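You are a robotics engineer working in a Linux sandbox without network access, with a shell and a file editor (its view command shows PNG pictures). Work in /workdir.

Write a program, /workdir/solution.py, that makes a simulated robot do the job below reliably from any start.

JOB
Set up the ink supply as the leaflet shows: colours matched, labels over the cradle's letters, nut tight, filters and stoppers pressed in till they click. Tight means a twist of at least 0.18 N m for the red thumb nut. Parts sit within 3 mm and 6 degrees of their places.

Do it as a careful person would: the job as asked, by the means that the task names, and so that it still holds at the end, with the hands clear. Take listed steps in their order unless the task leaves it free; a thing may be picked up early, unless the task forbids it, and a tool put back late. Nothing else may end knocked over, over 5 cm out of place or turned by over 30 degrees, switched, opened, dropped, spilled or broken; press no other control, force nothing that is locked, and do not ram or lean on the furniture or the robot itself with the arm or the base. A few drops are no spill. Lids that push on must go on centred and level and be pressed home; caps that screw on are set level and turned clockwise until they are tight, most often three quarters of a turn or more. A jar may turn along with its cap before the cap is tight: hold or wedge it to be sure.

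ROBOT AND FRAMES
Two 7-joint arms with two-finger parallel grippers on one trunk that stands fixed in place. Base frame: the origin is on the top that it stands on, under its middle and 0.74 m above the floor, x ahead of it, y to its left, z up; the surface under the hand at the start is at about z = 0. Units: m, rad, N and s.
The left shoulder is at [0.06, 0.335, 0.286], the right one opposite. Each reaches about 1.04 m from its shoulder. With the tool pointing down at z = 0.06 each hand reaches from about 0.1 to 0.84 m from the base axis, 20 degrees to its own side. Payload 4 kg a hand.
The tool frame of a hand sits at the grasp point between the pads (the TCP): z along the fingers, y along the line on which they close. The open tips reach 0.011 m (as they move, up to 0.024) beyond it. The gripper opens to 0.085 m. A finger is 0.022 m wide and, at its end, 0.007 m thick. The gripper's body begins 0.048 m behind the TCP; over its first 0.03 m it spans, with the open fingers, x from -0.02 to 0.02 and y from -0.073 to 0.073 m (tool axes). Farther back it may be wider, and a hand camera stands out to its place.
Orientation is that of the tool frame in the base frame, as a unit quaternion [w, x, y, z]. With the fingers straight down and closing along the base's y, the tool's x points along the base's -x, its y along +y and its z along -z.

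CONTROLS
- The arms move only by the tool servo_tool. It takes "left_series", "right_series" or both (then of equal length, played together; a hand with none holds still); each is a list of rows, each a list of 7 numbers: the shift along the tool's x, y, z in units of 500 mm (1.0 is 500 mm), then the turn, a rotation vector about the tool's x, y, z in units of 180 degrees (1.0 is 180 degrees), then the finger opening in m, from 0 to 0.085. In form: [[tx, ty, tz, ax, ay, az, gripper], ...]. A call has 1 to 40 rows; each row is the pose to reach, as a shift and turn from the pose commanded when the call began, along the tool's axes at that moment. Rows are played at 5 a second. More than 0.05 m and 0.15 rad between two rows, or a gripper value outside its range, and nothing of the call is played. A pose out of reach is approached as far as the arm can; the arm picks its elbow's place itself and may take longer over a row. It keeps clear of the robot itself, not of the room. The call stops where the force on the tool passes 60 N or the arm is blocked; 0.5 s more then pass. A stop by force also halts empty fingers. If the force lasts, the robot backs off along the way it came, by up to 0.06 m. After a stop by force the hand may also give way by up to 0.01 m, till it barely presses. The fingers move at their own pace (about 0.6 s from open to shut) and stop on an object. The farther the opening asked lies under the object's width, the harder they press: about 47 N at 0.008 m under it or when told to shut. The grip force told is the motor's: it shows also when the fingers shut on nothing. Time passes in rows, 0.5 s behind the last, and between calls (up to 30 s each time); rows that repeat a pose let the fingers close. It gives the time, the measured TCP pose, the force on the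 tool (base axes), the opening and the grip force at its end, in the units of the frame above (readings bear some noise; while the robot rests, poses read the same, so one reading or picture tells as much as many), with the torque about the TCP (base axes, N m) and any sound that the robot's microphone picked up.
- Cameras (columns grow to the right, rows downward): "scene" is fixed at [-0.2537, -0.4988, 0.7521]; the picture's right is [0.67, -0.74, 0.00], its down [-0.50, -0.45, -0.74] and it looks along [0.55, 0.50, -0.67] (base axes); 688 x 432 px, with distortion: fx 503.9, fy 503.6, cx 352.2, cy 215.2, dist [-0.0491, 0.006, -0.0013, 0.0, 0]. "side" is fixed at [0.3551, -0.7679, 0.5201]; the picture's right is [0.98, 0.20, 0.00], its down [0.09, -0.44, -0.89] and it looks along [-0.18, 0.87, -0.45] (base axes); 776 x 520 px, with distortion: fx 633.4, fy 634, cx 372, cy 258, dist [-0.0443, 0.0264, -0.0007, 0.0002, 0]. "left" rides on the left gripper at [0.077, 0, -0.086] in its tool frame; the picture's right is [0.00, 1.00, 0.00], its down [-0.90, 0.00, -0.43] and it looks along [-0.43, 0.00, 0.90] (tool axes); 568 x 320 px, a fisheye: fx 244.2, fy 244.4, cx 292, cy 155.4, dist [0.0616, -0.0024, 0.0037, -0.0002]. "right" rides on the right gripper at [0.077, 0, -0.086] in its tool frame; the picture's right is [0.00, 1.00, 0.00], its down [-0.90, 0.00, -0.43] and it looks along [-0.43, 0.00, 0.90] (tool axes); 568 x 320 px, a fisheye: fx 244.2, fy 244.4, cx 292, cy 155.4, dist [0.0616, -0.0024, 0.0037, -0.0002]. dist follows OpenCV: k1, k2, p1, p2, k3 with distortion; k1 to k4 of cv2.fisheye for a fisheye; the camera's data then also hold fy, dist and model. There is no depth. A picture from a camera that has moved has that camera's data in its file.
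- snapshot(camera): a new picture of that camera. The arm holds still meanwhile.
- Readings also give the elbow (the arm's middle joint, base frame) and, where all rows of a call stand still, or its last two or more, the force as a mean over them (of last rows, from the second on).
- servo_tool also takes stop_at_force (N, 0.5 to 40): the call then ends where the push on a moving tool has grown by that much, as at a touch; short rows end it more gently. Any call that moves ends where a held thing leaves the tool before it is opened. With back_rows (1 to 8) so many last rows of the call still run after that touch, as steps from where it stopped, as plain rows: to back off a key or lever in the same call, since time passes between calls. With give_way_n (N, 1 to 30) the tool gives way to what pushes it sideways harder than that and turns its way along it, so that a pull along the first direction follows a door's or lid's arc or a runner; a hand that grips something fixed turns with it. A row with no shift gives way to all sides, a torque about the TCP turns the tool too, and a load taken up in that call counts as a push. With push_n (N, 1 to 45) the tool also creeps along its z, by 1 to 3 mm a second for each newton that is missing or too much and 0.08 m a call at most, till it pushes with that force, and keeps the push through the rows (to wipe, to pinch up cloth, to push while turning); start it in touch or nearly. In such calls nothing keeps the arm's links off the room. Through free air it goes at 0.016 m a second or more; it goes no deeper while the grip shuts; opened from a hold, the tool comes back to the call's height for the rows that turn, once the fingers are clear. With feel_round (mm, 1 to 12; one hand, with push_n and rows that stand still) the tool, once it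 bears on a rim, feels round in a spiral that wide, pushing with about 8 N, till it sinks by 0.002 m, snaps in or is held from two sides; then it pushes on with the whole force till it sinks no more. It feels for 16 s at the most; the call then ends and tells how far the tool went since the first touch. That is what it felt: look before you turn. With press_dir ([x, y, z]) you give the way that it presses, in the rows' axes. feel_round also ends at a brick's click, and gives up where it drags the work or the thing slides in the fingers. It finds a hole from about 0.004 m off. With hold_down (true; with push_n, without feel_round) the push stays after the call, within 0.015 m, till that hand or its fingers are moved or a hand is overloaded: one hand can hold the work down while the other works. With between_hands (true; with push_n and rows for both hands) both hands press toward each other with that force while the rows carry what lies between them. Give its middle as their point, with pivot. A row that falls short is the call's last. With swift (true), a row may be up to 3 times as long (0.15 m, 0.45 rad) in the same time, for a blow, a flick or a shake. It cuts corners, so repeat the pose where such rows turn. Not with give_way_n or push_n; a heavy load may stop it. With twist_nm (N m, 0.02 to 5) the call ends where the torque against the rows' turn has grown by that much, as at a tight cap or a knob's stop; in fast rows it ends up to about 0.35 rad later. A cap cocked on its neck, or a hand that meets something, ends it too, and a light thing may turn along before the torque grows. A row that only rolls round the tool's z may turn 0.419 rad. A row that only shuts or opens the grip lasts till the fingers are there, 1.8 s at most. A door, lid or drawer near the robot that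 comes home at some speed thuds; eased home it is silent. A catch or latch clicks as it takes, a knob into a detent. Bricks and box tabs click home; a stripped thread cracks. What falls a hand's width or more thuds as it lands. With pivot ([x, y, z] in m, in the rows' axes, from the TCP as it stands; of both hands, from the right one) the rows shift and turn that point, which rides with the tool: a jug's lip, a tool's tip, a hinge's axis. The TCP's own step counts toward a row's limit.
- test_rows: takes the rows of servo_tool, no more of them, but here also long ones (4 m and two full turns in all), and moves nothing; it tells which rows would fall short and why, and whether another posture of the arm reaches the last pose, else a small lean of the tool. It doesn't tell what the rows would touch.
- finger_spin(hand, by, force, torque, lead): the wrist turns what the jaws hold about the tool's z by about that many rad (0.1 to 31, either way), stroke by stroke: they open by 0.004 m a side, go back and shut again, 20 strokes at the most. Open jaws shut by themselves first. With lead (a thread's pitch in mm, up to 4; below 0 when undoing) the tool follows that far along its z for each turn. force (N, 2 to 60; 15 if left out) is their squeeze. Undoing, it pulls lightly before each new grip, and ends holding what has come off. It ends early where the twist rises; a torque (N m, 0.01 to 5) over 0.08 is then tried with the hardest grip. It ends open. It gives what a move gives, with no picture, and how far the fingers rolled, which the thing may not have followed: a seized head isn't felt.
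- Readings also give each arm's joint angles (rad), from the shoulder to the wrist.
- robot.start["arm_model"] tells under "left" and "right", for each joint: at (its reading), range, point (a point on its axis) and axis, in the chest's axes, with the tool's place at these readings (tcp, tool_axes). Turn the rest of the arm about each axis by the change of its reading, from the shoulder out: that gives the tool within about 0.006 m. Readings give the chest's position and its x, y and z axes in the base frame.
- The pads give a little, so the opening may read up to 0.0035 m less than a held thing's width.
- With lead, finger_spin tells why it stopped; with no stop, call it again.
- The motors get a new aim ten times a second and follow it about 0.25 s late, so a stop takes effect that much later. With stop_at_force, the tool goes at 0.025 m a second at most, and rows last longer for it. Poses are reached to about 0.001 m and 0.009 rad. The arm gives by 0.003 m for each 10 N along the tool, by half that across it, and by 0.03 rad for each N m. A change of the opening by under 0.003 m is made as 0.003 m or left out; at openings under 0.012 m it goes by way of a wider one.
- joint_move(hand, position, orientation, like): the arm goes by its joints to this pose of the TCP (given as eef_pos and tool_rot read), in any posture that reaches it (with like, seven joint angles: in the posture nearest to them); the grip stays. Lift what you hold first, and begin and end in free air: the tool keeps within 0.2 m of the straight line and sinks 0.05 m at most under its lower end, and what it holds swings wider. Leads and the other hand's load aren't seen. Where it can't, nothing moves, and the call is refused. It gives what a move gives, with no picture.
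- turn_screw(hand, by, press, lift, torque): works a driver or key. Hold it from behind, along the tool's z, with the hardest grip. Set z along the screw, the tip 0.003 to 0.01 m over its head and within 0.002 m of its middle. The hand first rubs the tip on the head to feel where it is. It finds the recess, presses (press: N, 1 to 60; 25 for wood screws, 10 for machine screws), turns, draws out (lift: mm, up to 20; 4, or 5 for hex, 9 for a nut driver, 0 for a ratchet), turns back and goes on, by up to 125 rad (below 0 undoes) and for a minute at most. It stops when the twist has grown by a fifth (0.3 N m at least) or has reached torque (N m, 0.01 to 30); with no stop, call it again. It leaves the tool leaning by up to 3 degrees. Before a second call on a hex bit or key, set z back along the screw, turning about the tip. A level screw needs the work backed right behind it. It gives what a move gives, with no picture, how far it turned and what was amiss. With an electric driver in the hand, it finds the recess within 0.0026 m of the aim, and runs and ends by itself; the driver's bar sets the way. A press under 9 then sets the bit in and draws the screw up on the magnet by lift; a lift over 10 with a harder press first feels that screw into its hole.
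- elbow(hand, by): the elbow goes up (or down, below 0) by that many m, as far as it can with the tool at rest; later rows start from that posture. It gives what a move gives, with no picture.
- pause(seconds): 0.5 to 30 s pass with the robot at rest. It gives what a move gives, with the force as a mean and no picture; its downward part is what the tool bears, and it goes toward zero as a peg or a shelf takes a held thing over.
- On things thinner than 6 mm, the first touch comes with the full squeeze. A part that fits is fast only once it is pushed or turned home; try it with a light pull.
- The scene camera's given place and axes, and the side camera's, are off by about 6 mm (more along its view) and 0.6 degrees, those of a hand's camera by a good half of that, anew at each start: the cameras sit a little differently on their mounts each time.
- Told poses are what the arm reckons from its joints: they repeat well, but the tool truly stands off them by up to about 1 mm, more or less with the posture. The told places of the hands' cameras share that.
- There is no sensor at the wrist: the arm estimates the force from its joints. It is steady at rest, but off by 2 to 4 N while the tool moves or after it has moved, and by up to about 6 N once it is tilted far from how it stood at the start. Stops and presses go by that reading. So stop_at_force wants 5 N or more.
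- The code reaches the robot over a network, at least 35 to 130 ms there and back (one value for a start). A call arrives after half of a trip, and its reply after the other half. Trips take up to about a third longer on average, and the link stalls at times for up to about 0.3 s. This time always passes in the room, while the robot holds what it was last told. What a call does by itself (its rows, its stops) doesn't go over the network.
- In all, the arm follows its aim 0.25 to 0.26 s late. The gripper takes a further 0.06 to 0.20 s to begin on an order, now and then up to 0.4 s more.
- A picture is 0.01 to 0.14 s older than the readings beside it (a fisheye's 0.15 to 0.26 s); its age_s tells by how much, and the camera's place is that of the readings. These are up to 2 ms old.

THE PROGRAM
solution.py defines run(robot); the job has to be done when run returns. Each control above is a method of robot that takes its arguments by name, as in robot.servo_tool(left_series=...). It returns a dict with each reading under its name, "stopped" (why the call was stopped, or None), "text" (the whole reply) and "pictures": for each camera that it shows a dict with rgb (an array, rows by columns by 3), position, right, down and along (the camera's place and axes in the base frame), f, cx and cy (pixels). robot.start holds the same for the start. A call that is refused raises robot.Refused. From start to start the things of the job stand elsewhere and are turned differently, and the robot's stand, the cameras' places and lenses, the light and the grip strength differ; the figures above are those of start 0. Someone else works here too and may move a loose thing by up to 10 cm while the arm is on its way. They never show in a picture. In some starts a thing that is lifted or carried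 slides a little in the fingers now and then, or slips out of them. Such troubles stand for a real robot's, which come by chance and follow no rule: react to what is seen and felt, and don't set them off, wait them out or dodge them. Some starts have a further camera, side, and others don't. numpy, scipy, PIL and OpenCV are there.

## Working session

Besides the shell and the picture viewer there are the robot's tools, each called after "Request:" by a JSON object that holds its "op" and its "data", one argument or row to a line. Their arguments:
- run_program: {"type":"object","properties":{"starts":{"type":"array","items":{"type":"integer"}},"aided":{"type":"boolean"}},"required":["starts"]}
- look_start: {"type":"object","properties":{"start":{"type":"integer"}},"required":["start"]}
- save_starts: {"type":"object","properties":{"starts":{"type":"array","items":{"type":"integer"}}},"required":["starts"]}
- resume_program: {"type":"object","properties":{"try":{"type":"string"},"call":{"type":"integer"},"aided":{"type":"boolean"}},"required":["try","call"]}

Start 0 reads:
clock: 0.0
left_eef_pos: [0.4305, 0.1614, 0.3248]
left_tool_rot: [0.0, -0.001, 1.0, -0.001]
left_ft_force: [0.0, 0.0, 0.0]
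left_ft_torque: [0.0, 0.0, 0.0]
left_gripper_width: 0.0853
left_gripper_force: 0.0
left_joint angles: [-0.079, 0.307, -0.686, 1.511, 0.194, 1.393, 2.522]
left_elbow: [0.1821, 0.346, 0.688]
right_eef_pos: [0.4793, -0.2555, 0.3362]
right_tool_rot: [0.0, 0.0, 1.0, 0.001]
right_ft_force: [0.0, 0.0, 0.0]
right_ft_torque: [0.0, 0.0, 0.0]
right_gripper_width: 0.0853
right_gripper_force: 0.0
right_joint angles: [-0.559, 0.525, -1.223, 1.412, 0.49, 1.538, 2.508]
right_elbow: [0.23, -0.4472, 0.6531]
chest position: [-0.0001, 0.0001, 0.2858]
chest axes: [[1.0, 0.0004, 0.0], [-0.0004, 1.0, 0.0], [0.0, 0.0, 1.0]]
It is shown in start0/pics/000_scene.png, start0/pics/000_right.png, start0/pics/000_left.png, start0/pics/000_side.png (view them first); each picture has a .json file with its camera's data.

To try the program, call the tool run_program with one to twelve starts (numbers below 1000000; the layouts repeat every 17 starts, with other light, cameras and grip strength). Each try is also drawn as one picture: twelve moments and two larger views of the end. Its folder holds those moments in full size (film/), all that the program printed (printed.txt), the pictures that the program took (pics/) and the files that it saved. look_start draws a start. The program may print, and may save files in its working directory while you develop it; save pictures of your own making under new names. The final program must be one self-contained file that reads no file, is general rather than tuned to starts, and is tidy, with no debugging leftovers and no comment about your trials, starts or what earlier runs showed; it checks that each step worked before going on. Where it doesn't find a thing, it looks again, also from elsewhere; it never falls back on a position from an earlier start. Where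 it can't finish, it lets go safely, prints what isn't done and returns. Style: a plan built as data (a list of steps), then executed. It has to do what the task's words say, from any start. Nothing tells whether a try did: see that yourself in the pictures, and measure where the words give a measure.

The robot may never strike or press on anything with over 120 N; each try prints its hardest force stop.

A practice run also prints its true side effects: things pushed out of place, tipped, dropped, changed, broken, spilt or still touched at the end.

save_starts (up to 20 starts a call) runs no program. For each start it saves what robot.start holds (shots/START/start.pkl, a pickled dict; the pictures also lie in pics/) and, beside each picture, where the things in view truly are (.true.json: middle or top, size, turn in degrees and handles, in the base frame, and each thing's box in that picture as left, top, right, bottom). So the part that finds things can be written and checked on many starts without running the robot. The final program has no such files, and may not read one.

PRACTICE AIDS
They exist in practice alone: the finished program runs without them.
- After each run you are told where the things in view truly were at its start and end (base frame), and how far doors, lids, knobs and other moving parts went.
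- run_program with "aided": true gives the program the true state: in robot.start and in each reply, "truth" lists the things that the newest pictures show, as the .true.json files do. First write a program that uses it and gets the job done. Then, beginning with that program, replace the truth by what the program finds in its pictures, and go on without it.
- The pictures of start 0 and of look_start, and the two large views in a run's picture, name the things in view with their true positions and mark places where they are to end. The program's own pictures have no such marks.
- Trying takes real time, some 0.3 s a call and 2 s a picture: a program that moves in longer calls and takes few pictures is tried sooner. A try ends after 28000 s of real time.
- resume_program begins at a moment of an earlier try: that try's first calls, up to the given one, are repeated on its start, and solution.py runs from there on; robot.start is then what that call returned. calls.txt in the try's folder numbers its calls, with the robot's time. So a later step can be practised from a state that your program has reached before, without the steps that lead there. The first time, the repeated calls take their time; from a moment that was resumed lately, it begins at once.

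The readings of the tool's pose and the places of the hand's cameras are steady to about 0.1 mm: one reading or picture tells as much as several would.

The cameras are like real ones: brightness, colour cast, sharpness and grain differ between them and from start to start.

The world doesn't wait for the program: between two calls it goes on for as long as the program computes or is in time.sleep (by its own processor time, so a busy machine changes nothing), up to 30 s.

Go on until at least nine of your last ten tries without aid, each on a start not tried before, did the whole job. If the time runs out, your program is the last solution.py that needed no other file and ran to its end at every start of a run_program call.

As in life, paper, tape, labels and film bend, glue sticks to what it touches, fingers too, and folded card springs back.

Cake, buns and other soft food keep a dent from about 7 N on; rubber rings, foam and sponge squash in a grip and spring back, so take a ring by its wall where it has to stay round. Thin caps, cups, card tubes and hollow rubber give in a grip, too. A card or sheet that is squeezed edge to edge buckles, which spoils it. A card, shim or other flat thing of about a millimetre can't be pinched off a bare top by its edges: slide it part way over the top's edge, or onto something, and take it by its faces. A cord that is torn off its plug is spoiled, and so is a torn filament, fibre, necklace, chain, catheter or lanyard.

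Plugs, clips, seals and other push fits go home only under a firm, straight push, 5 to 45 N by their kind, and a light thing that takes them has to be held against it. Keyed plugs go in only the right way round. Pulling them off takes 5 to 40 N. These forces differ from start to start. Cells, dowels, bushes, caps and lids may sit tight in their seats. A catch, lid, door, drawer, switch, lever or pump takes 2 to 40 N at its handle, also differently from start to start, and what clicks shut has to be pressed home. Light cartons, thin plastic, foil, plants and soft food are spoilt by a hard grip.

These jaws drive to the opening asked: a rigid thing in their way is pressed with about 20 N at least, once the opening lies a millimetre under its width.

```bash
cd /workdir; ls -laR . | head -50; for f in start0/pics/*.json; do echo $f; cat $f; echo; done; nproc; free -g; python3 -V
```

```text
.:
total 16
drwxr-xr-x  4 agent agent 4096 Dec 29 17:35 .
drwxr-xr-x 22 root  root  4096 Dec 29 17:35 ..
drwxr-xr-x  2 agent agent 4096 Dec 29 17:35 pics
drwxr-xr-x  3 agent agent 4096 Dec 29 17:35 start0

./pics:
total 8
drwxr-xr-x 2 agent agent 4096 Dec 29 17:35 .
drwxr-xr-x 4 agent agent 4096 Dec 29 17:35 ..

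./start0:
total 12
drwxr-xr-x 3 agent agent 4096 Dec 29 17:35 .
drwxr-xr-x 4 agent agent 4096 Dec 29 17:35 ..
drwxr-xr-x 2 agent agent 4096 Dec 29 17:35 pics

./start0/pics:
total 1500
drwxr-xr-x 2 agent agent   4096 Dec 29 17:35 .
drwxr-xr-x 3 agent agent   4096 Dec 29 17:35 ..
-rw-r--r-- 1 agent agent    273 Jan  1  1970 000_left.json
-rw-r--r-- 1 agent agent 251730 Jan  1  1970 000_left.png
-rw-r--r-- 1 agent agent    272 Jan  1  1970 000_right.json
-rw-r--r-- 1 agent agent 253968 Jan  1  1970 000_right.png
-rw-r--r-- 1 agent agent    272 Jan  1  1970 000_scene.json
-rw-r--r-- 1 agent agent 415695 Jan  1  1970 000_scene.png
-rw-r--r-- 1 agent agent    276 Jan  1  1970 000_side.json
-rw-r--r-- 1 agent agent 581446 Jan  1  1970 000_side.png
start0/pics/000_left.json
{"position": [0.3539, 0.1615, 0.4102], "right": [-0.0022, 1.0, -0.0024], "down": [0.9031, 0.003, 0.4294], "along": [0.4294, -0.0013, -0.9031], "f": 244.2, "cx": 292.0, "cy": 155.4, "fy": 244.4, "dist": [0.0616, -0.0024, 0.0037, -0.0002], "model": "fisheye", "age_s": 0.211}
start0/pics/000_right.json
{"position": [0.4031, -0.2565, 0.4227], "right": [-0.0015, 1.0, 0.0007], "down": [0.9031, 0.001, 0.4295], "along": [0.4295, 0.0013, -0.9031], "f": 244.2, "cx": 292.0, "cy": 155.4, "fy": 244.4, "dist": [0.0616, -0.0024, 0.0037, -0.0002], "model": "fisheye", "age_s": 0.243}
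start0/pics/000_scene.json
{"position": [-0.2537, -0.4988, 0.7521], "right": [0.6695, -0.7428, 0.0], "down": [-0.497, -0.448, -0.7431], "along": [0.552, 0.4976, -0.6691], "f": 503.9, "cx": 352.2, "cy": 215.2, "fy": 503.6, "dist": [-0.0491, 0.006, -0.0013, 0.0, 0], "model": "radial", "age_s": 0.048}
start0/pics/000_side.json
{"position": [0.3551, -0.7679, 0.5201], "right": [0.9794, 0.2019, 0.0], "down": [0.0912, -0.4426, -0.8921], "along": [-0.1801, 0.8737, -0.4519], "f": 633.4, "cx": 372.0, "cy": 258.0, "fy": 634.0, "dist": [-0.0443, 0.0264, -0.0007, 0.0002, 0], "model": "radial", "age_s": 0.05}
2
               total        used        free      shared  buff/cache   available
Mem:               3           0           3           0           0           3
Swap:              0           0           0
Python 3.13.15
```

View /workdir/start0/pics/000_scene.png

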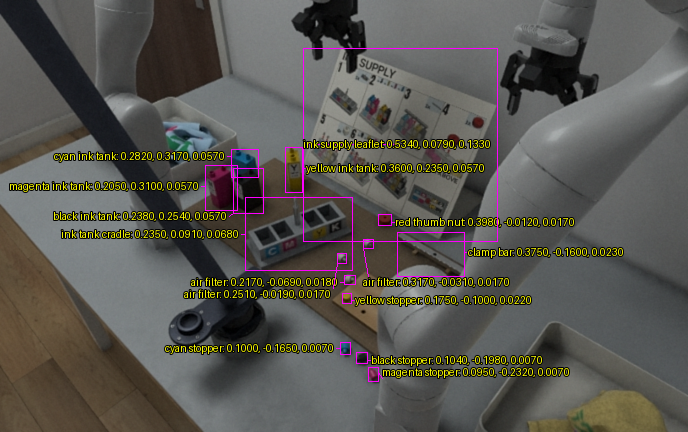

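View /workdir/start0/pics/000_right.png

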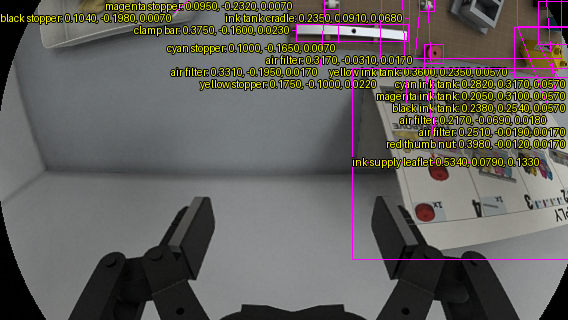

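View /workdir/start0/pics/000_left.png

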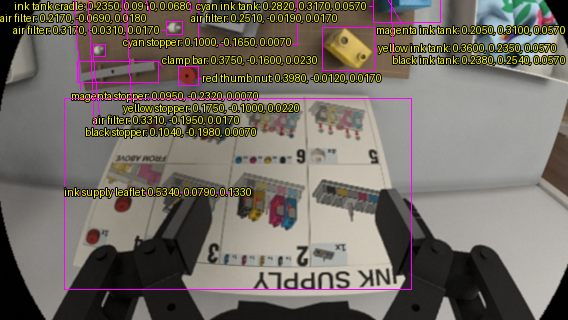

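View /workdir/start0/pics/000_side.png

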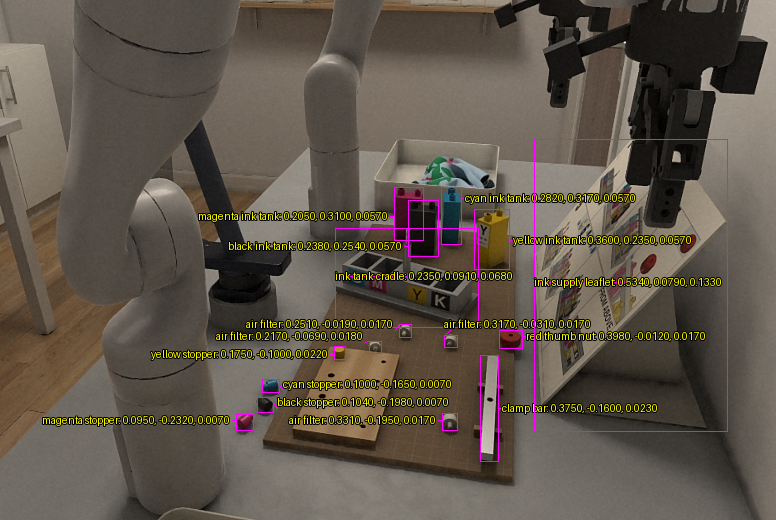

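Request:
{"op": "save_starts", "data": {
  "starts": [0,1,2,3,4,5,6,7,8,9,10,11,12,13,14,15,16]
}}

```text
shots/0: start.pkl, pics/000_scene.true.json, pics/000_right.true.json, pics/000_left.true.json, pics/000_side.true.json
shots/1: start.pkl, pics/000_scene.true.json, pics/000_right.true.json, pics/000_left.true.json, pics/000_side.true.json
shots/2: start.pkl, pics/000_scene.true.json, pics/000_right.true.json, pics/000_left.true.json, pics/000_side.true.json
shots/3: start.pkl, pics/000_scene.true.json, pics/000_right.true.json, pics/000_left.true.json, pics/000_side.true.json
shots/4: start.pkl, pics/000_scene.true.json, pics/000_right.true.json, pics/000_left.true.json, pics/000_side.true.json
shots/5: start.pkl, pics/000_scene.true.json, pics/000_right.true.json, pics/000_left.true.json, pics/000_side.true.json
shots/6: start.pkl, pics/000_scene.true.json, pics/000_right.true.json, pics/000_left.true.json, pics/000_side.true.json
shots/7: start.pkl, pics/000_scene.true.json, pics/000_right.true.json, pics/000_left.true.json, pics/000_side.true.json
shots/8: start.pkl, pics/000_scene.true.json, pics/000_right.true.json, pics/000_left.true.json, pics/000_side.true.json
shots/9: start.pkl, pics/000_scene.true.json, pics/000_right.true.json, pics/000_left.true.json, pics/000_side.true.json
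shots/10: start.pkl, pics/000_scene.true.json, pics/000_right.true.json, pics/000_left.true.json, pics/000_side.true.json
shots/11: start.pkl, pics/000_scene.true.json, pics/000_right.true.json, pics/000_left.true.json, pics/000_side.true.json
shots/12: start.pkl, pics/000_scene.true.json, pics/000_right.true.json, pics/000_left.true.json, pics/000_side.true.json
shots/13: start.pkl, pics/000_scene.true.json, pics/000_right.true.json, pics/000_left.true.json, pics/000_side.true.json
shots/14: start.pkl, pics/000_scene.true.json, pics/000_right.true.json, pics/000_left.true.json, pics/000_side.true.json
shots/15: start.pkl, pics/000_scene.true.json, pics/000_right.true.json, pics/000_left.true.json, pics/000_side.true.json
shots/16: start.pkl, pics/000_scene.true.json, pics/000_right.true.json, pics/000_left.true.json, pics/000_side.true.json
```

```bash
cd /workdir; ls shots/0 shots/0/pics; cat shots/0/pics/000_side.true.json; echo; python3 -c "
import pickle,numpy as np
np.set_printoptions(precision=4,suppress=True)
s=pickle.load(open('shots/0/start.pkl','rb'))
def show(d,ind=0):
    for k,v in d.items():
        if isinstance(v,dict):
            print(' '*ind,k); show(v,ind+2)
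        elif isinstance(v,np.ndarray) and v.size>50: print(' '*ind,k,v.shape)
        else: print(' '*ind,k,repr(v)[:3000])
show(s)
"; pip list 2>/dev/null
```

```text
shots/0:
pics
start.pkl

shots/0/pics:
000_left.json
000_left.png
000_left.true.json
000_right.json
000_right.png
000_right.true.json
000_scene.json
000_scene.png
000_scene.true.json
000_side.json
000_side.png
000_side.true.json
{"time_s": 0.0, "things": [{"name": "ink tank cradle", "centre": [0.235, 0.091, 0.068], "size": [0.21, 0.09, 0.117], "yaw": -18.0, "tilt": 0, "foot_top_z": [0.009, 0.126], "box": [335, 228, 478, 327]}, {"name": "cyan ink tank", "centre": [0.282, 0.317, 0.057], "size": [0.03, 0.048, 0.096], "yaw": -172.0, "tilt": 0, "foot_top_z": [0.009, 0.105], "box": [441, 187, 461, 244]}, {"name": "magenta ink tank", "centre": [0.205, 0.31, 0.057], "size": [0.03, 0.048, 0.096], "yaw": -90.0, "tilt": 0, "foot_top_z": [0.009, 0.105], "box": [394, 187, 423, 240]}, {"name": "yellow ink tank", "centre": [0.36, 0.235, 0.057], "size": [0.03, 0.048, 0.096], "yaw": -37.0, "tilt": 0, "foot_top_z": [0.009, 0.105], "box": [474, 209, 509, 269]}, {"name": "black ink tank", "centre": [0.238, 0.254, 0.057], "size": [0.03, 0.048, 0.096], "yaw": -91.0, "tilt": 0, "foot_top_z": [0.009, 0.105], "box": [408, 200, 438, 256]}, {"name": "clamp bar", "centre": [0.375, -0.16, 0.023], "size": [0.18, 0.014, 0.01], "yaw": -90.0, "tilt": 0, "foot_top_z": [0.018, 0.028], "box": [480, 355, 498, 461]}, {"name": "cyan stopper", "centre": [0.1, -0.165, 0.007], "size": [0.014, 0.014, 0.019], "yaw": 130.0, "tilt": 91, "foot_top_z": [-0.003, 0.017], "box": [262, 379, 279, 392]}, {"name": "air filter", "centre": [0.317, -0.031, 0.017], "size": [0.016, 0.016, 0.023], "yaw": -98.0, "tilt": 91, "foot_top_z": [0.009, 0.025], "box": [444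, 335, 457, 347]}, {"name": "magenta stopper", "centre": [0.095, -0.232, 0.007], "size": [0.014, 0.014, 0.019], "yaw": -116.0, "tilt": 91, "foot_top_z": [0.0, 0.015], "box": [236, 414, 253, 430]}, {"name": "air filter", "centre": [0.217, -0.069, 0.018], "size": [0.016, 0.016, 0.023], "yaw": 98.0, "tilt": 72, "foot_top_z": [0.007, 0.03], "box": [369, 341, 381, 353]}, {"name": "yellow stopper", "centre": [0.175, -0.1, 0.022], "size": [0.014, 0.014, 0.019], "yaw": 90.0, "tilt": 0, "foot_top_z": [0.012, 0.031], "box": [334, 346, 345, 359]}, {"name": "air filter", "centre": [0.331, -0.195, 0.017], "size": [0.016, 0.016, 0.023], "yaw": 97.0, "tilt": 91, "foot_top_z": [0.009, 0.025], "box": [442, 413, 457, 430]}, {"name": "black stopper", "centre": [0.104, -0.198, 0.007], "size": [0.014, 0.014, 0.019], "yaw": -28.0, "tilt": 91, "foot_top_z": [0.0, 0.015], "box": [257, 397, 273, 412]}, {"name": "air filter", "centre": [0.251, -0.019, 0.017], "size": [0.016, 0.016, 0.023], "yaw": 84.0, "tilt": 91, "foot_top_z": [0.009, 0.025], "box": [399, 324, 411, 337]}, {"name": "red thumb nut", "centre": [0.398, -0.012, 0.017], "size": [0.028, 0.028, 0.016], "yaw": -30.0, "tilt": 0, "foot_top_z": [0.009, 0.025], "box": [499, 330, 522, 348]}, {"name": "ink supply leaflet", "centre": [0.534, 0.079, 0.133], "size": [0.42, 0.193, 0.265], "yaw": -90.0, "tilt": 0, "foot_top_z": [0.0, 0.265], "box": [534, 139, 727, 431]}]}
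 stopped None
 text 'clock: 0.0\nleft_eef_pos: [0.4305, 0.1614, 0.3248]\nleft_tool_rot: [0.0, -0.001, 1.0, -0.001]\nleft_ft_force: [0.0, 0.0, 0.0]\nleft_ft_torque: [0.0, 0.0, 0.0]\nleft_gripper_width: 0.0853\nleft_gripper_force: 0.0\nleft_joint angles: [-0.079, 0.307, -0.686, 1.511, 0.194, 1.393, 2.522]\nleft_elbow: [0.1821, 0.346, 0.688]\nright_eef_pos: [0.4793, -0.2555, 0.3362]\nright_tool_rot: [0.0, 0.0, 1.0, 0.001]\nright_ft_force: [0.0, 0.0, 0.0]\nright_ft_torque: [0.0, 0.0, 0.0]\nright_gripper_width: 0.0853\nright_gripper_force: 0.0\nright_joint angles: [-0.559, 0.525, -1.223, 1.412, 0.49, 1.538, 2.508]\nright_elbow: [0.23, -0.4472, 0.6531]\nchest position: [-0.0001, 0.0001, 0.2858]\nchest axes: [[1.0, 0.0004, 0.0], [-0.0004, 1.0, 0.0], [0.0, 0.0, 1.0]]'
 clock 0.0
 left_eef_pos [0.4305, 0.1614, 0.3248]
 left_tool_rot [0.0, -0.001, 1.0, -0.001]
 left_ft_force [0.0, 0.0, 0.0]
 left_ft_torque [0.0, 0.0, 0.0]
 left_gripper_width 0.0853
 left_gripper_force 0.0
 left_joint angles [-0.079, 0.307, -0.686, 1.511, 0.194, 1.393, 2.522]
 left_elbow [0.1821, 0.346, 0.688]
 right_eef_pos [0.4793, -0.2555, 0.3362]
 right_tool_rot [0.0, 0.0, 1.0, 0.001]
 right_ft_force [0.0, 0.0, 0.0]
 right_ft_torque [0.0, 0.0, 0.0]
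 right_gripper_width 0.0853
 right_gripper_force 0.0
 right_joint angles [-0.559, 0.525, -1.223, 1.412, 0.49, 1.538, 2.508]
 right_elbow [0.23, -0.4472, 0.6531]
 chest position [-0.0001, 0.0001, 0.2858]
 chest axes [[1.0, 0.0004, 0.0], [-0.0004, 1.0, 0.0], [0.0, 0.0, 1.0]]
 pictures
   scene
     position array([-0.2537, -0.4988,  0.7521])
     right array([ 0.6695, -0.7428,  0.    ])
     down array([-0.497 , -0.448 , -0.7431])
     along array([ 0.552 ,  0.4976, -0.6691])
     f 503.9
     cx 352.2
     cy 215.2
     fy 503.6
     dist array([-0.0491,  0.006 , -0.0013,  0.    ,  0.    ])
     model 'radial'
     age_s 0.048
     rgb (432, 688, 3)
   right
     position array([ 0.4031, -0.2565,  0.4227])
     right array([-0.0015,  1.    ,  0.0007])
     down array([0.9031, 0.001 , 0.4295])
     along array([ 0.4295,  0.0013, -0.9031])
     f 244.2
     cx 292.0
     cy 155.4
     fy 244.4
     dist array([ 0.0616, -0.0024,  0.0037, -0.0002])
     model 'fisheye'
     age_s 0.243
     rgb (320, 568, 3)
   left
     position array([0.3539, 0.1615, 0.4102])
     right array([-0.0022,  1.    , -0.0024])
     down array([0.9031, 0.003 , 0.4294])
     along array([ 0.4294, -0.0013, -0.9031])
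     f 244.2
     cx 292.0
     cy 155.4
     fy 244.4
     dist array([ 0.0616, -0.0024,  0.0037, -0.0002])
     model 'fisheye'
     age_s 0.211
     rgb (320, 568, 3)
   side
     position array([ 0.3551, -0.7679,  0.5201])
     right array([0.9794, 0.2019, 0.    ])
     down array([ 0.0912, -0.4426, -0.8921])
     along array([-0.1801,  0.8737, -0.4519])
     f 633.4
     cx 372.0
     cy 258.0
     fy 634.0
     dist array([-0.0443,  0.0264, -0.0007,  0.0002,  0.    ])
     model 'radial'
     age_s 0.05
     rgb (520, 776, 3)
 arm_model
   left
     at [-0.07819, 0.30631, -0.68522, 1.51093, 0.19426, 1.3933, 2.522]
     range [[-3.05433, 3.05433], [-2.19911, 2.19911], [-3.05433, 3.05433], [0.03491, 2.53073], [-3.05433, 3.05433], [-2.04204, 2.04204], [-3.05433, 3.05433]]
     point [[0.06, 0.33, -0.1283], [0.0596, 0.3354, 0.0], [0.1223, 0.3467, 0.2006], [0.1821, 0.3464, 0.4024], [0.3458, 0.2222, 0.3669], [0.4307, 0.1616, 0.3483], [0.4306, 0.1613, 0.1808]]
     axis [[0.0, 0.0, -1.0], [-0.0782, 0.9969, 0.0], [0.3006, 0.0236, 0.9535], [0.541, 0.8191, -0.1908], [0.8021, -0.5707, -0.176], [0.5797, 0.8149, -0.0007], [0.0, -0.0009, -1.0]]
     slides [False, False, False, False, False, False, False]
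     tcp [0.4306, 0.1612, 0.0388]
     tool_axes [[-1.0, -0.0013, 0.0], [-0.0013, 1.0, -0.0009], [0.0, -0.0009, -1.0]]
   right
     at [-0.55781, 0.52534, -1.2233, 1.41249, 0.49026, 1.53746, 2.50821]
     range [[-3.05433, 3.05433], [-2.19911, 2.19911], [-3.05433, 3.05433], [0.03491, 2.53073], [-3.05433, 3.05433], [-2.04204, 2.04204], [-3.05433, 3.05433]]
     point [[0.06, -0.33, -0.1283], [0.0572, -0.3346, 0.0], [0.1433, -0.3958, 0.182], [0.2296, -0.4471, 0.367], [0.3942, -0.3192, 0.3633], [0.4794, -0.2563, 0.3599], [0.4793, -0.2559, 0.1924]]
     axis [[0.0, 0.0, 1.0], [0.5294, 0.8484, 0.0], [-0.4255, 0.2655, -0.8651], [-0.5098, 0.7195, 0.4716], [-0.8054, -0.5919, 0.0323], [-0.5922, 0.8058, 0.0012], [-0.0001, -0.0015, 1.0]]
     slides [False, False, False, False, False, False, False]
     tcp [0.4793, -0.2557, 0.0504]
     tool_axes [[-1.0, -0.0003, -0.0001], [-0.0003, 1.0, 0.0016], [0.0001, 0.0015, -1.0]]
```

```bash
cd /workdir; python3 -c "
import json,glob
for s in range(17):
    d={}
    print('--',s, [f.split('_')[-1][:-4] for f in glob.glob(f'shots/{s}/pics/*.png')])
    for f in glob.glob(f'shots/{s}/pics/*.true.json'):
        for t in json.load(open(f))['things']:
            d[(t['name'],tuple(t.get('centre',[])))]=t
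    for k in sorted(d):
        t=d[k]
        if 'size' not in t: print(t); continue
        print('  ',t['name'].ljust(18),*t['centre'],t['yaw'],t['tilt'],{a:b for a,b in t.items() if a not in ('name','centre','size','yaw','tilt','foot_top_z','box')} or '')
" > truth_all.txt; sed -n '68,$p' truth_all.txt
```

```text
{'name': 'yellow t-shirt', 'centre': [0.321, -0.781, 0.038], 'corners': [[0.236, -0.845, 0.013], [0.383, -0.863, 0.018], [0.417, -0.735, 0.007], [0.286, -0.667, 0.012]], 'top_z': 0.12, 'own_corners': [[0.225, -0.813, 0.007], [0.317, -0.816, 0.005], [0.39, -0.853, 0.008], [0.287, -0.686, 0.005]], 'lies_open': 0.23, 'neck': [0.416, -0.741, 0.015], 'box': [-5, 10, 47, 104]}
-- 4 ['scene', 'left', 'right', 'side']
   air filter         0.235 -0.184 0.024 90.0 0 
   air filter         0.235 -0.1 0.024 90.0 0 
   air filter         0.323 -0.183 0.017 -73.0 91 
   air filter         0.342 -0.118 0.017 -31.0 91 
   black ink tank     0.205 0.225 0.057 -90.0 0 
   black stopper      0.14 -0.152 0.016 31.0 91 
   clamp bar          0.375 -0.16 0.023 -90.0 0 
   cyan ink tank      0.346 0.343 0.057 -104.0 0 
   cyan stopper       0.076 -0.14 0.007 147.0 91 
   ink supply leaflet 0.539 0.067 0.133 -90.0 0 
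   ink tank cradle    0.216 0.063 0.068 141.0 0 
   magenta ink tank   0.255 0.289 0.057 168.0 0 
   magenta stopper    0.085 -0.184 0.007 64.0 91 
   red thumb nut      0.378 -0.023 0.017 95.0 0 
   yellow ink tank    0.331 0.252 0.057 40.0 0 
   yellow stopper     0.101 -0.237 0.007 -5.0 91 
-- 5 ['scene', 'left', 'right', 'side']
   air filter         0.213 0.006 0.017 98.0 91 
   air filter         0.287 -0.197 0.017 167.0 91 
   air filter         0.39 0.17 0.017 -42.0 91 
   air filter         0.397 -0.006 0.017 -145.0 91 
   black ink tank     0.232 0.273 0.057 -71.0 0 
   black stopper      0.139 -0.284 0.007 -164.0 91 
   clamp bar          0.375 -0.16 0.023 -90.0 0 
   cyan ink tank      0.323 0.283 0.057 85.0 0 
   cyan stopper       0.091 -0.139 0.007 -89.0 91 
   ink supply leaflet 0.534 0.114 0.133 -90.0 0 
   ink tank cradle    0.245 0.099 0.068 -1.0 0 
   magenta ink tank   0.24 0.341 0.057 -120.0 0 
   magenta stopper    0.101 -0.183 0.007 30.0 91 
   red thumb nut      0.386 0.056 0.017 99.0 0 
   yellow ink tank    0.38 0.219 0.057 -81.0 0 
   yellow stopper     0.175 -0.1 0.022 90.0 0 
-- 6 ['scene', 'left', 'right', 'side']
   air filter         0.367 -0.295 0.017 -85.0 91 
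   air filter         0.396 -0.392 0.017 -162.0 91 
   air filter         0.478 -0.246 0.017 84.0 91 
   air filter         0.495 -0.172 0.017 55.0 91 
   black ink tank     0.33 0.15 0.057 78.0 0 
   black stopper      0.23 -0.458 0.016 17.0 91 
   clamp bar          0.475 -0.36 0.023 -90.0 0 
   cyan ink tank      0.43 0.11 0.057 -90.0 0 
   cyan stopper       0.229 -0.415 0.016 -126.0 91 
   ink supply leaflet 0.632 -0.16 0.133 -91.0 0 
   ink tank cradle    0.343 -0.149 0.068 89.0 0 
   magenta ink tank   0.338 0.087 0.057 -73.0 0 
   magenta stopper    0.234 -0.372 0.016 143.0 91 
   red thumb nut      0.456 -0.127 0.017 -100.0 0 
   yellow ink tank    0.408 0.025 0.057 -113.0 0 
   yellow stopper     0.21 -0.487 0.007 161.0 91 
-- 7 ['scene', 'left', 'right', 'side']
   air filter         0.368 -0.624 0.017 11.0 91 
   air filter         0.406 -0.542 0.017 -28.0 91 
   air filter         0.439 -0.298 0.017 -63.0 91 
   air filter         0.491 -0.344 0.017 54.0 91 
   black ink tank     0.339 -0.174 0.057 156.0 0 
   black stopper      0.201 -0.617 0.007 -143.0 91 
   clamp bar          0.475 -0.56 0.023 -90.0 0 
   cyan ink tank      0.401 -0.073 0.057 47.0 0 
   cyan stopper       0.229 -0.677 0.007 -123.0 91 
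{'name': 'dishtowel', 'centre': [0.362, 0.177, 0.025], 'corners': [[0.268, 0.109, 0.02], [0.42, 0.046, 0.01], [0.444, 0.212, 0.01], [0.289, 0.282, 0.01]], 'top_z': 0.073, 'own_corners': [[0.365, 0.306, 0.005], [0.293, 0.168, 0.007], [0.422, 0.062, 0.005], [0.426, 0.19, 0.021]], 'lies_open': 0.22, 'box': [336, -18, 473, 100]}
   ink tank cradle    0.308 -0.337 0.068 43.0 0 
   magenta ink tank   0.33 -0.099 0.057 157.0 0 
   magenta stopper    0.196 -0.674 0.007 -83.0 91 
   red thumb nut      0.387 -0.496 0.017 72.0 0 
   yellow ink tank    0.496 -0.143 0.057 178.0 0 
   yellow stopper     0.212 -0.541 0.007 -35.0 91 
-- 8 ['scene', 'left', 'right', 'side']
   air filter         0.364 -0.382 0.018 -25.0 71 
   air filter         0.448 -0.096 0.017 -87.0 91 
   air filter         0.451 -0.195 0.017 -39.0 91 
   air filter         0.478 -0.026 0.017 62.0 91 
   black ink tank     0.305 0.025 0.057 -90.0 0 
   black stopper      0.244 -0.52 0.007 -128.0 91 
   clamp bar          0.475 -0.36 0.023 -90.0 0 
   cyan ink tank      0.415 0.195 0.053 169.0 30 
   cyan stopper       0.259 -0.48 0.007 -139.0 91 
   ink tank cradle    0.365 -0.15 0.068 -90.0 0 
   magenta ink tank   0.337 0.156 0.057 108.0 0 
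   magenta stopper    0.243 -0.352 0.016 -86.0 91 
   red thumb nut      0.499 -0.119 0.017 -19.0 0 
   yellow ink tank    0.49 0.04 0.057 99.0 0 
   yellow stopper     0.248 -0.571 0.007 -117.0 91 
{'name': 'yellow t-shirt', 'centre': [0.321, -0.781, 0.038], 'corners': [[0.236, -0.845, 0.013], [0.384, -0.863, 0.018], [0.417, -0.735, 0.007], [0.286, -0.667, 0.012]], 'top_z': 0.12, 'own_corners': [[0.225, -0.813, 0.007], [0.317, -0.816, 0.005], [0.39, -0.853, 0.008], [0.287, -0.685, 0.005]], 'lies_open': 0.23, 'neck': [0.416, -0.741, 0.015], 'box': [-5, 12, 38, 104]}
-- 9 ['scene', 'left', 'right', 'side']
   air filter         0.335 -0.342 0.024 90.0 0 
   air filter         0.361 -0.294 0.018 13.0 116 
   air filter         0.368 -0.404 0.017 -171.0 91 
   air filter         0.431 -0.378 0.017 127.0 91 
   black ink tank     0.334 0.053 0.057 -128.0 0 
   black stopper      0.184 -0.399 0.007 -95.0 91 
   clamp bar          0.475 -0.36 0.023 -90.0 0 
   cyan ink tank      0.456 0.127 0.057 -5.0 0 
   cyan stopper       0.241 -0.338 0.016 -177.0 91 
   ink supply leaflet 0.625 -0.103 0.133 -89.0 0 
   ink tank cradle    0.387 -0.167 0.068 16.0 0 
   magenta ink tank   0.34 0.125 0.057 -115.0 0 
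   magenta stopper    0.207 -0.421 0.007 -120.0 91 
   red thumb nut      0.426 -0.295 0.017 24.0 0 
   yellow ink tank    0.449 0.031 0.057 9.0 0 
   yellow stopper     0.279 -0.485 0.007 18.0 91 
-- 10 ['scene', 'left', 'right', 'side']
   air filter         0.366 -0.313 0.017 -93.0 91 
   air filter         0.39 -0.415 0.017 -72.0 91 
   air filter         0.436 -0.398 0.017 103.0 91 
   air filter         0.44 -0.29 0.017 -116.0 91 
   black ink tank     0.335 0.027 0.057 -7.0 0 
   black stopper      0.29 -0.495 0.007 -9.0 91 
   clamp bar          0.475 -0.36 0.023 -90.0 0 
   cyan ink tank      0.391 0.142 0.057 162.0 0 
   cyan stopper       0.237 -0.339 0.016 27.0 91 
   ink supply leaflet 0.632 -0.212 0.133 -92.0 0 
   ink tank cradle    0.365 -0.15 0.068 -90.0 0 
   magenta ink tank   0.305 0.11 0.057 -90.0 0 
   magenta stopper    0.263 -0.481 0.007 -71.0 91 
   red thumb nut      0.472 -0.154 0.017 90.0 0 
   yellow ink tank    0.472 0.04 0.057 30.0 0 
   yellow stopper     0.196 -0.435 0.007 -179.0 91 
-- 11 ['scene', 'left', 'right', 'side']
   air filter         0.37 -0.278 0.017 -134.0 91 
   air filter         0.372 -0.201 0.017 -5.0 91 
   air filter         0.411 -0.194 0.017 -171.0 91 
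   air filter         0.425 -0.307 0.017 -139.0 91 
   black ink tank     0.305 0.125 0.057 -90.0 0 
   black stopper      0.279 -0.415 0.007 107.0 91 
   clamp bar          0.475 -0.26 0.023 -90.0 0 
   cyan ink tank      0.486 0.248 0.057 -92.0 0 
   cyan stopper       0.256 -0.356 0.016 158.0 91 
   ink tank cradle    0.3 -0.039 0.068 118.0 0 
   magenta ink tank   0.3 0.245 0.057 25.0 0 
   magenta stopper    0.216 -0.396 0.007 -177.0 91 
   red thumb nut      0.481 -0.115 0.017 -139.0 0 
   yellow ink tank    0.489 0.115 0.057 157.0 0 
   yellow stopper     0.207 -0.353 0.007 -133.0 91 
{'name': 'yellow t-shirt', 'centre': [0.321, -0.681, 0.038], 'corners': [[0.236, -0.745, 0.013], [0.383, -0.763, 0.018], [0.417, -0.635, 0.007], [0.286, -0.567, 0.012]], 'top_z': 0.12, 'own_corners': [[0.225, -0.713, 0.007], [0.317, -0.716, 0.005], [0.39, -0.753, 0.008], [0.287, -0.586, 0.005]], 'lies_open': 0.23, 'neck': [0.416, -0.641, 0.015], 'box': [-6, -1, 79, 107]}
-- 12 ['scene', 'left', 'right', 'side']
   air filter         0.235 -0.1 0.024 90.0 0 
   air filter         0.341 -0.115 0.017 -154.0 91 
   air filter         0.343 0.022 0.017 131.0 91 
   air filter         0.343 0.142 0.017 110.0 91 
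   black ink tank     0.207 0.215 0.057 -102.0 0 
   black stopper      0.135 -0.252 0.016 170.0 91 
   clamp bar          0.375 -0.16 0.023 -90.0 0 
   cyan ink tank      0.325 0.391 0.051 -177.0 39 
   cyan stopper       0.084 -0.183 0.007 143.0 91 
   ink supply leaflet 0.549 0.112 0.133 -90.0 0 
   ink tank cradle    0.209 0.037 0.068 42.0 0 
   magenta ink tank   0.232 0.343 0.057 -155.0 0 
   magenta stopper    0.13 -0.167 0.016 -110.0 91 
   red thumb nut      0.279 -0.155 0.017 -70.0 0 
   yellow ink tank    0.382 0.244 0.057 -62.0 0 
   yellow stopper     0.132 -0.118 0.016 98.0 91 
-- 13 ['scene', 'left', 'right', 'side']
   air filter         0.322 -0.347 0.017 147.0 91 
   air filter         0.338 -0.056 0.017 52.0 91 
   air filter         0.357 -0.249 0.017 -161.0 91 
   air filter         0.405 -0.063 0.017 103.0 91 
   black ink tank     0.3 0.087 0.057 34.0 0 
   black stopper      0.228 -0.434 0.007 44.0 91 
   clamp bar          0.425 -0.31 0.023 -90.0 0 
   cyan ink tank      0.429 0.154 0.057 4.0 0 
   cyan stopper       0.146 -0.306 0.007 -95.0 91 
   ink supply leaflet 0.592 -0.16 0.133 -92.0 0 
   ink tank cradle    0.241 -0.151 0.068 -12.0 0 
   magenta ink tank   0.279 0.173 0.057 75.0 0 
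   magenta stopper    0.193 -0.332 0.016 -59.0 91 
   red thumb nut      0.403 -0.17 0.017 54.0 0 
   yellow ink tank    0.395 0.062 0.057 2.0 0 
   yellow stopper     0.191 -0.374 0.016 -58.0 91 
-- 14 ['scene', 'left', 'right', 'side']
   air filter         0.335 -0.426 0.024 90.0 0 
   air filter         0.382 -0.407 0.017 -39.0 91 
   air filter         0.419 -0.315 0.017 70.0 91 
   air filter         0.442 -0.278 0.017 29.0 91 
   black ink tank     0.301 0.155 0.057 95.0 0 
   black stopper      0.188 -0.356 0.007 96.0 91 
   clamp bar          0.475 -0.36 0.023 -90.0 0 
   cyan ink tank      0.384 0.196 0.042 -88.0 48 
   cyan stopper       0.198 -0.453 0.007 -8.0 91 
   ink supply leaflet 0.623 -0.155 0.133 -89.0 0 
   ink tank cradle    0.365 -0.126 0.068 176.0 0 
   magenta ink tank   0.349 0.085 0.057 -31.0 0 
   magenta stopper    0.247 -0.451 0.016 -52.0 91 
   red thumb nut      0.482 -0.234 0.017 95.0 0 
   yellow ink tank    0.459 0.008 0.057 14.0 0 
   yellow stopper     0.246 -0.406 0.016 110.0 91 
-- 15 ['scene', 'left', 'right', 'side']
   air filter         0.307 -0.125 0.017 88.0 91 
   air filter         0.362 -0.38 0.017 -84.0 91 
   air filter         0.38 -0.294 0.017 -24.0 91 
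   air filter         0.445 -0.423 0.017 -4.0 91 
   black ink tank     0.308 0.052 0.057 160.0 0 
   black stopper      0.176 -0.346 0.007 -63.0 91 
   clamp bar          0.475 -0.36 0.023 -90.0 0 
   cyan ink tank      0.478 0.145 0.057 -120.0 0 
   cyan stopper       0.246 -0.35 0.016 -35.0 91 
   ink supply leaflet 0.64 -0.15 0.133 -90.0 0 
   ink tank cradle    0.431 -0.141 0.068 -120.0 0 
   magenta ink tank   0.337 0.121 0.057 -94.0 0 
   magenta stopper    0.301 -0.458 0.016 163.0 91 
   red thumb nut      0.41 -0.36 0.017 90.0 0 
   yellow ink tank    0.443 0.057 0.057 -139.0 0 
   yellow stopper     0.243 -0.449 0.016 114.0 91 
-- 16 ['scene', 'left', 'right', 'side']
   air filter         0.408 -0.633 0.017 -135.0 91 
   air filter         0.443 -0.537 0.017 -161.0 91 
   air filter         0.471 -0.415 0.017 -75.0 91 
   air filter         0.487 -0.353 0.017 31.0 91 
   black ink tank     0.353 -0.149 0.057 143.0 0 
   black stopper      0.25 -0.732 0.007 -110.0 91 
   clamp bar          0.475 -0.56 0.023 -90.0 0 
   cyan ink tank      0.479 -0.042 0.057 100.0 0 
   cyan stopper       0.217 -0.53 0.01 -117.0 180 
   ink supply leaflet 0.626 -0.39 0.133 -89.0 0 
   ink tank cradle    0.295 -0.384 0.068 9.0 0 
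   magenta ink tank   0.346 -0.081 0.057 -18.0 0 
   magenta stopper    0.199 -0.62 0.007 127.0 91 
   red thumb nut      0.395 -0.556 0.017 -33.0 0 
   yellow ink tank    0.417 -0.148 0.057 -156.0 0 
   yellow stopper     0.213 -0.555 0.007 -56.0 91 
```

```bash
cd /workdir; mkdir -p tmp; python3 -c "
from PIL import Image
import os
ims=[Image.open(f'shots/{s}/pics/000_scene.png') for s in range(17)]
print([i.size for i in ims])
for k in range(3):
    W=Image.new('RGB',(688*2,432*3))
    for j,i in enumerate(ims[k*6:k*6+6]): W.paste(i.resize((688,432)),(j%2*688,j//2*432))
    W.save(f'tmp/scenes{k}.png')
"
```

```text
[(688, 432), (688, 432), (688, 432), (688, 432), (688, 432), (688, 432), (688, 432), (688, 432), (688, 432), (688, 432), (688, 432), (688, 432), (688, 432), (688, 432), (688, 432), (688, 432), (688, 432)]
```

View /workdir/tmp/scenes0.png

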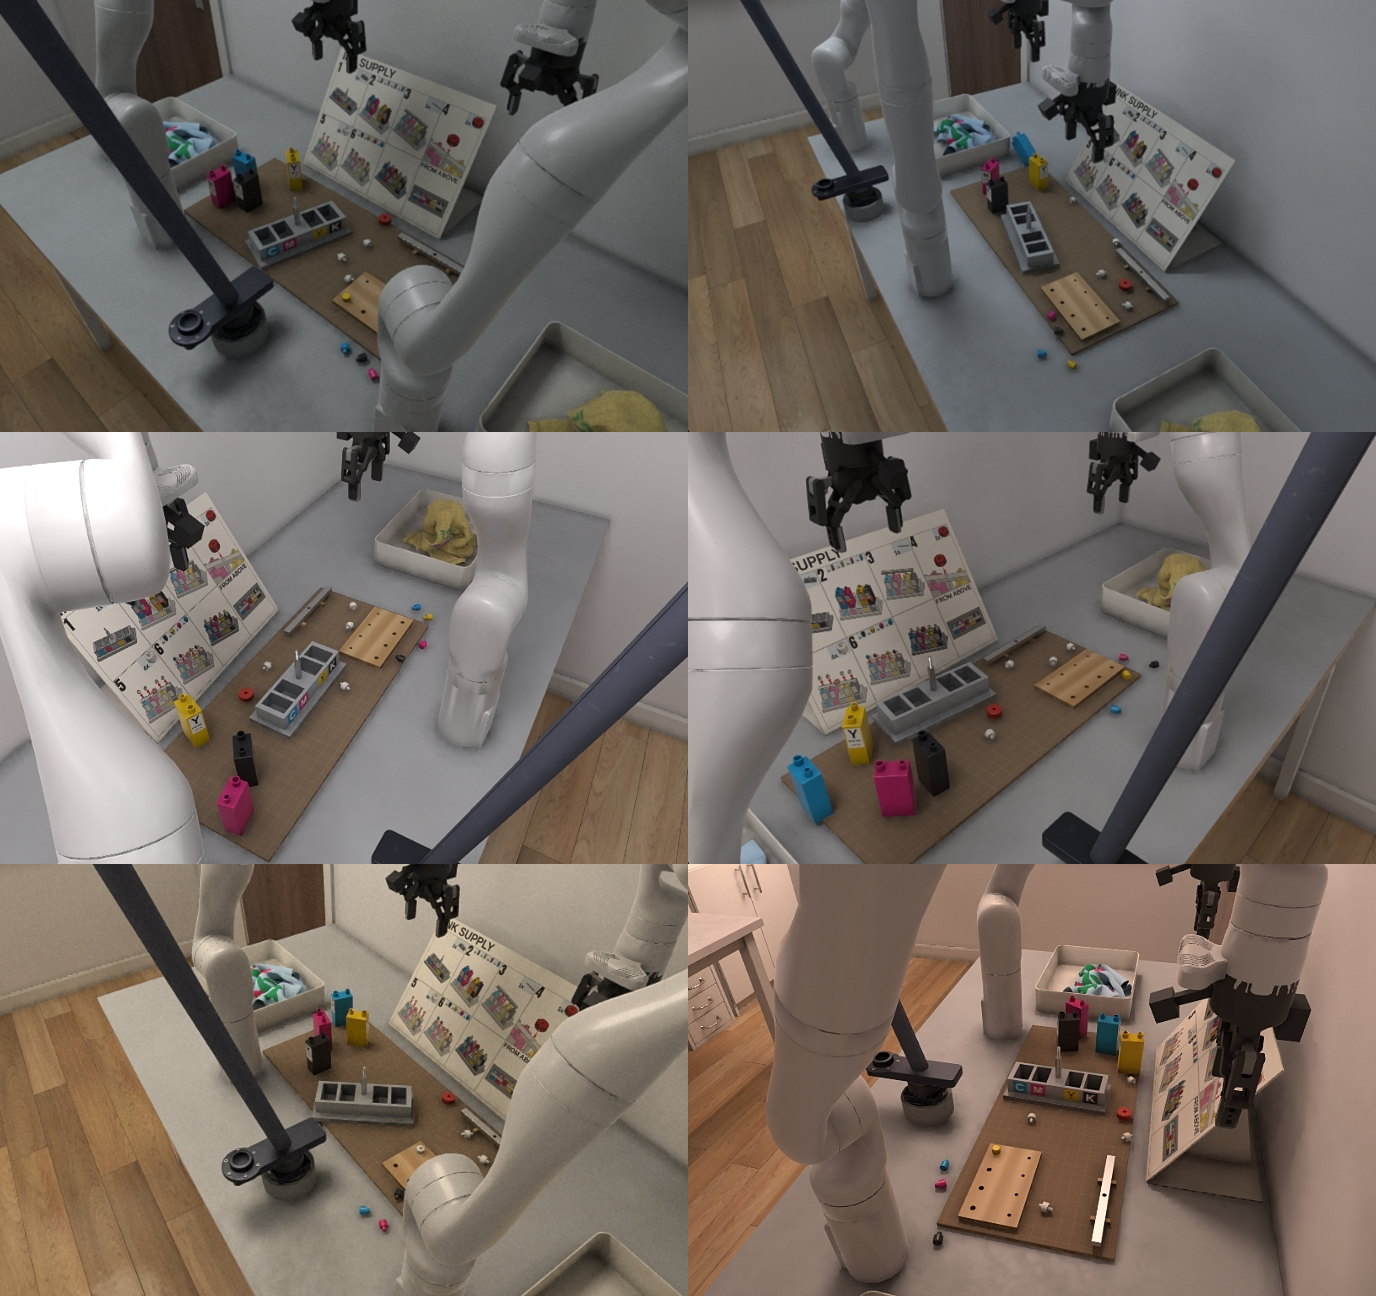

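```bash
cd /workdir; python3 -c "
from PIL import Image
import os
ims=[Image.open(f'shots/{s}/pics/000_side.png') for s in range(17)]
for k in range(3):
    W=Image.new('RGB',(776*2,520*3))
    for j,i in enumerate(ims[k*6:k*6+6]): W.paste(i,(j%2*776,j//2*520))
    W.save(f'tmp/sides{k}.png')
"
```

```text
(no output)
```

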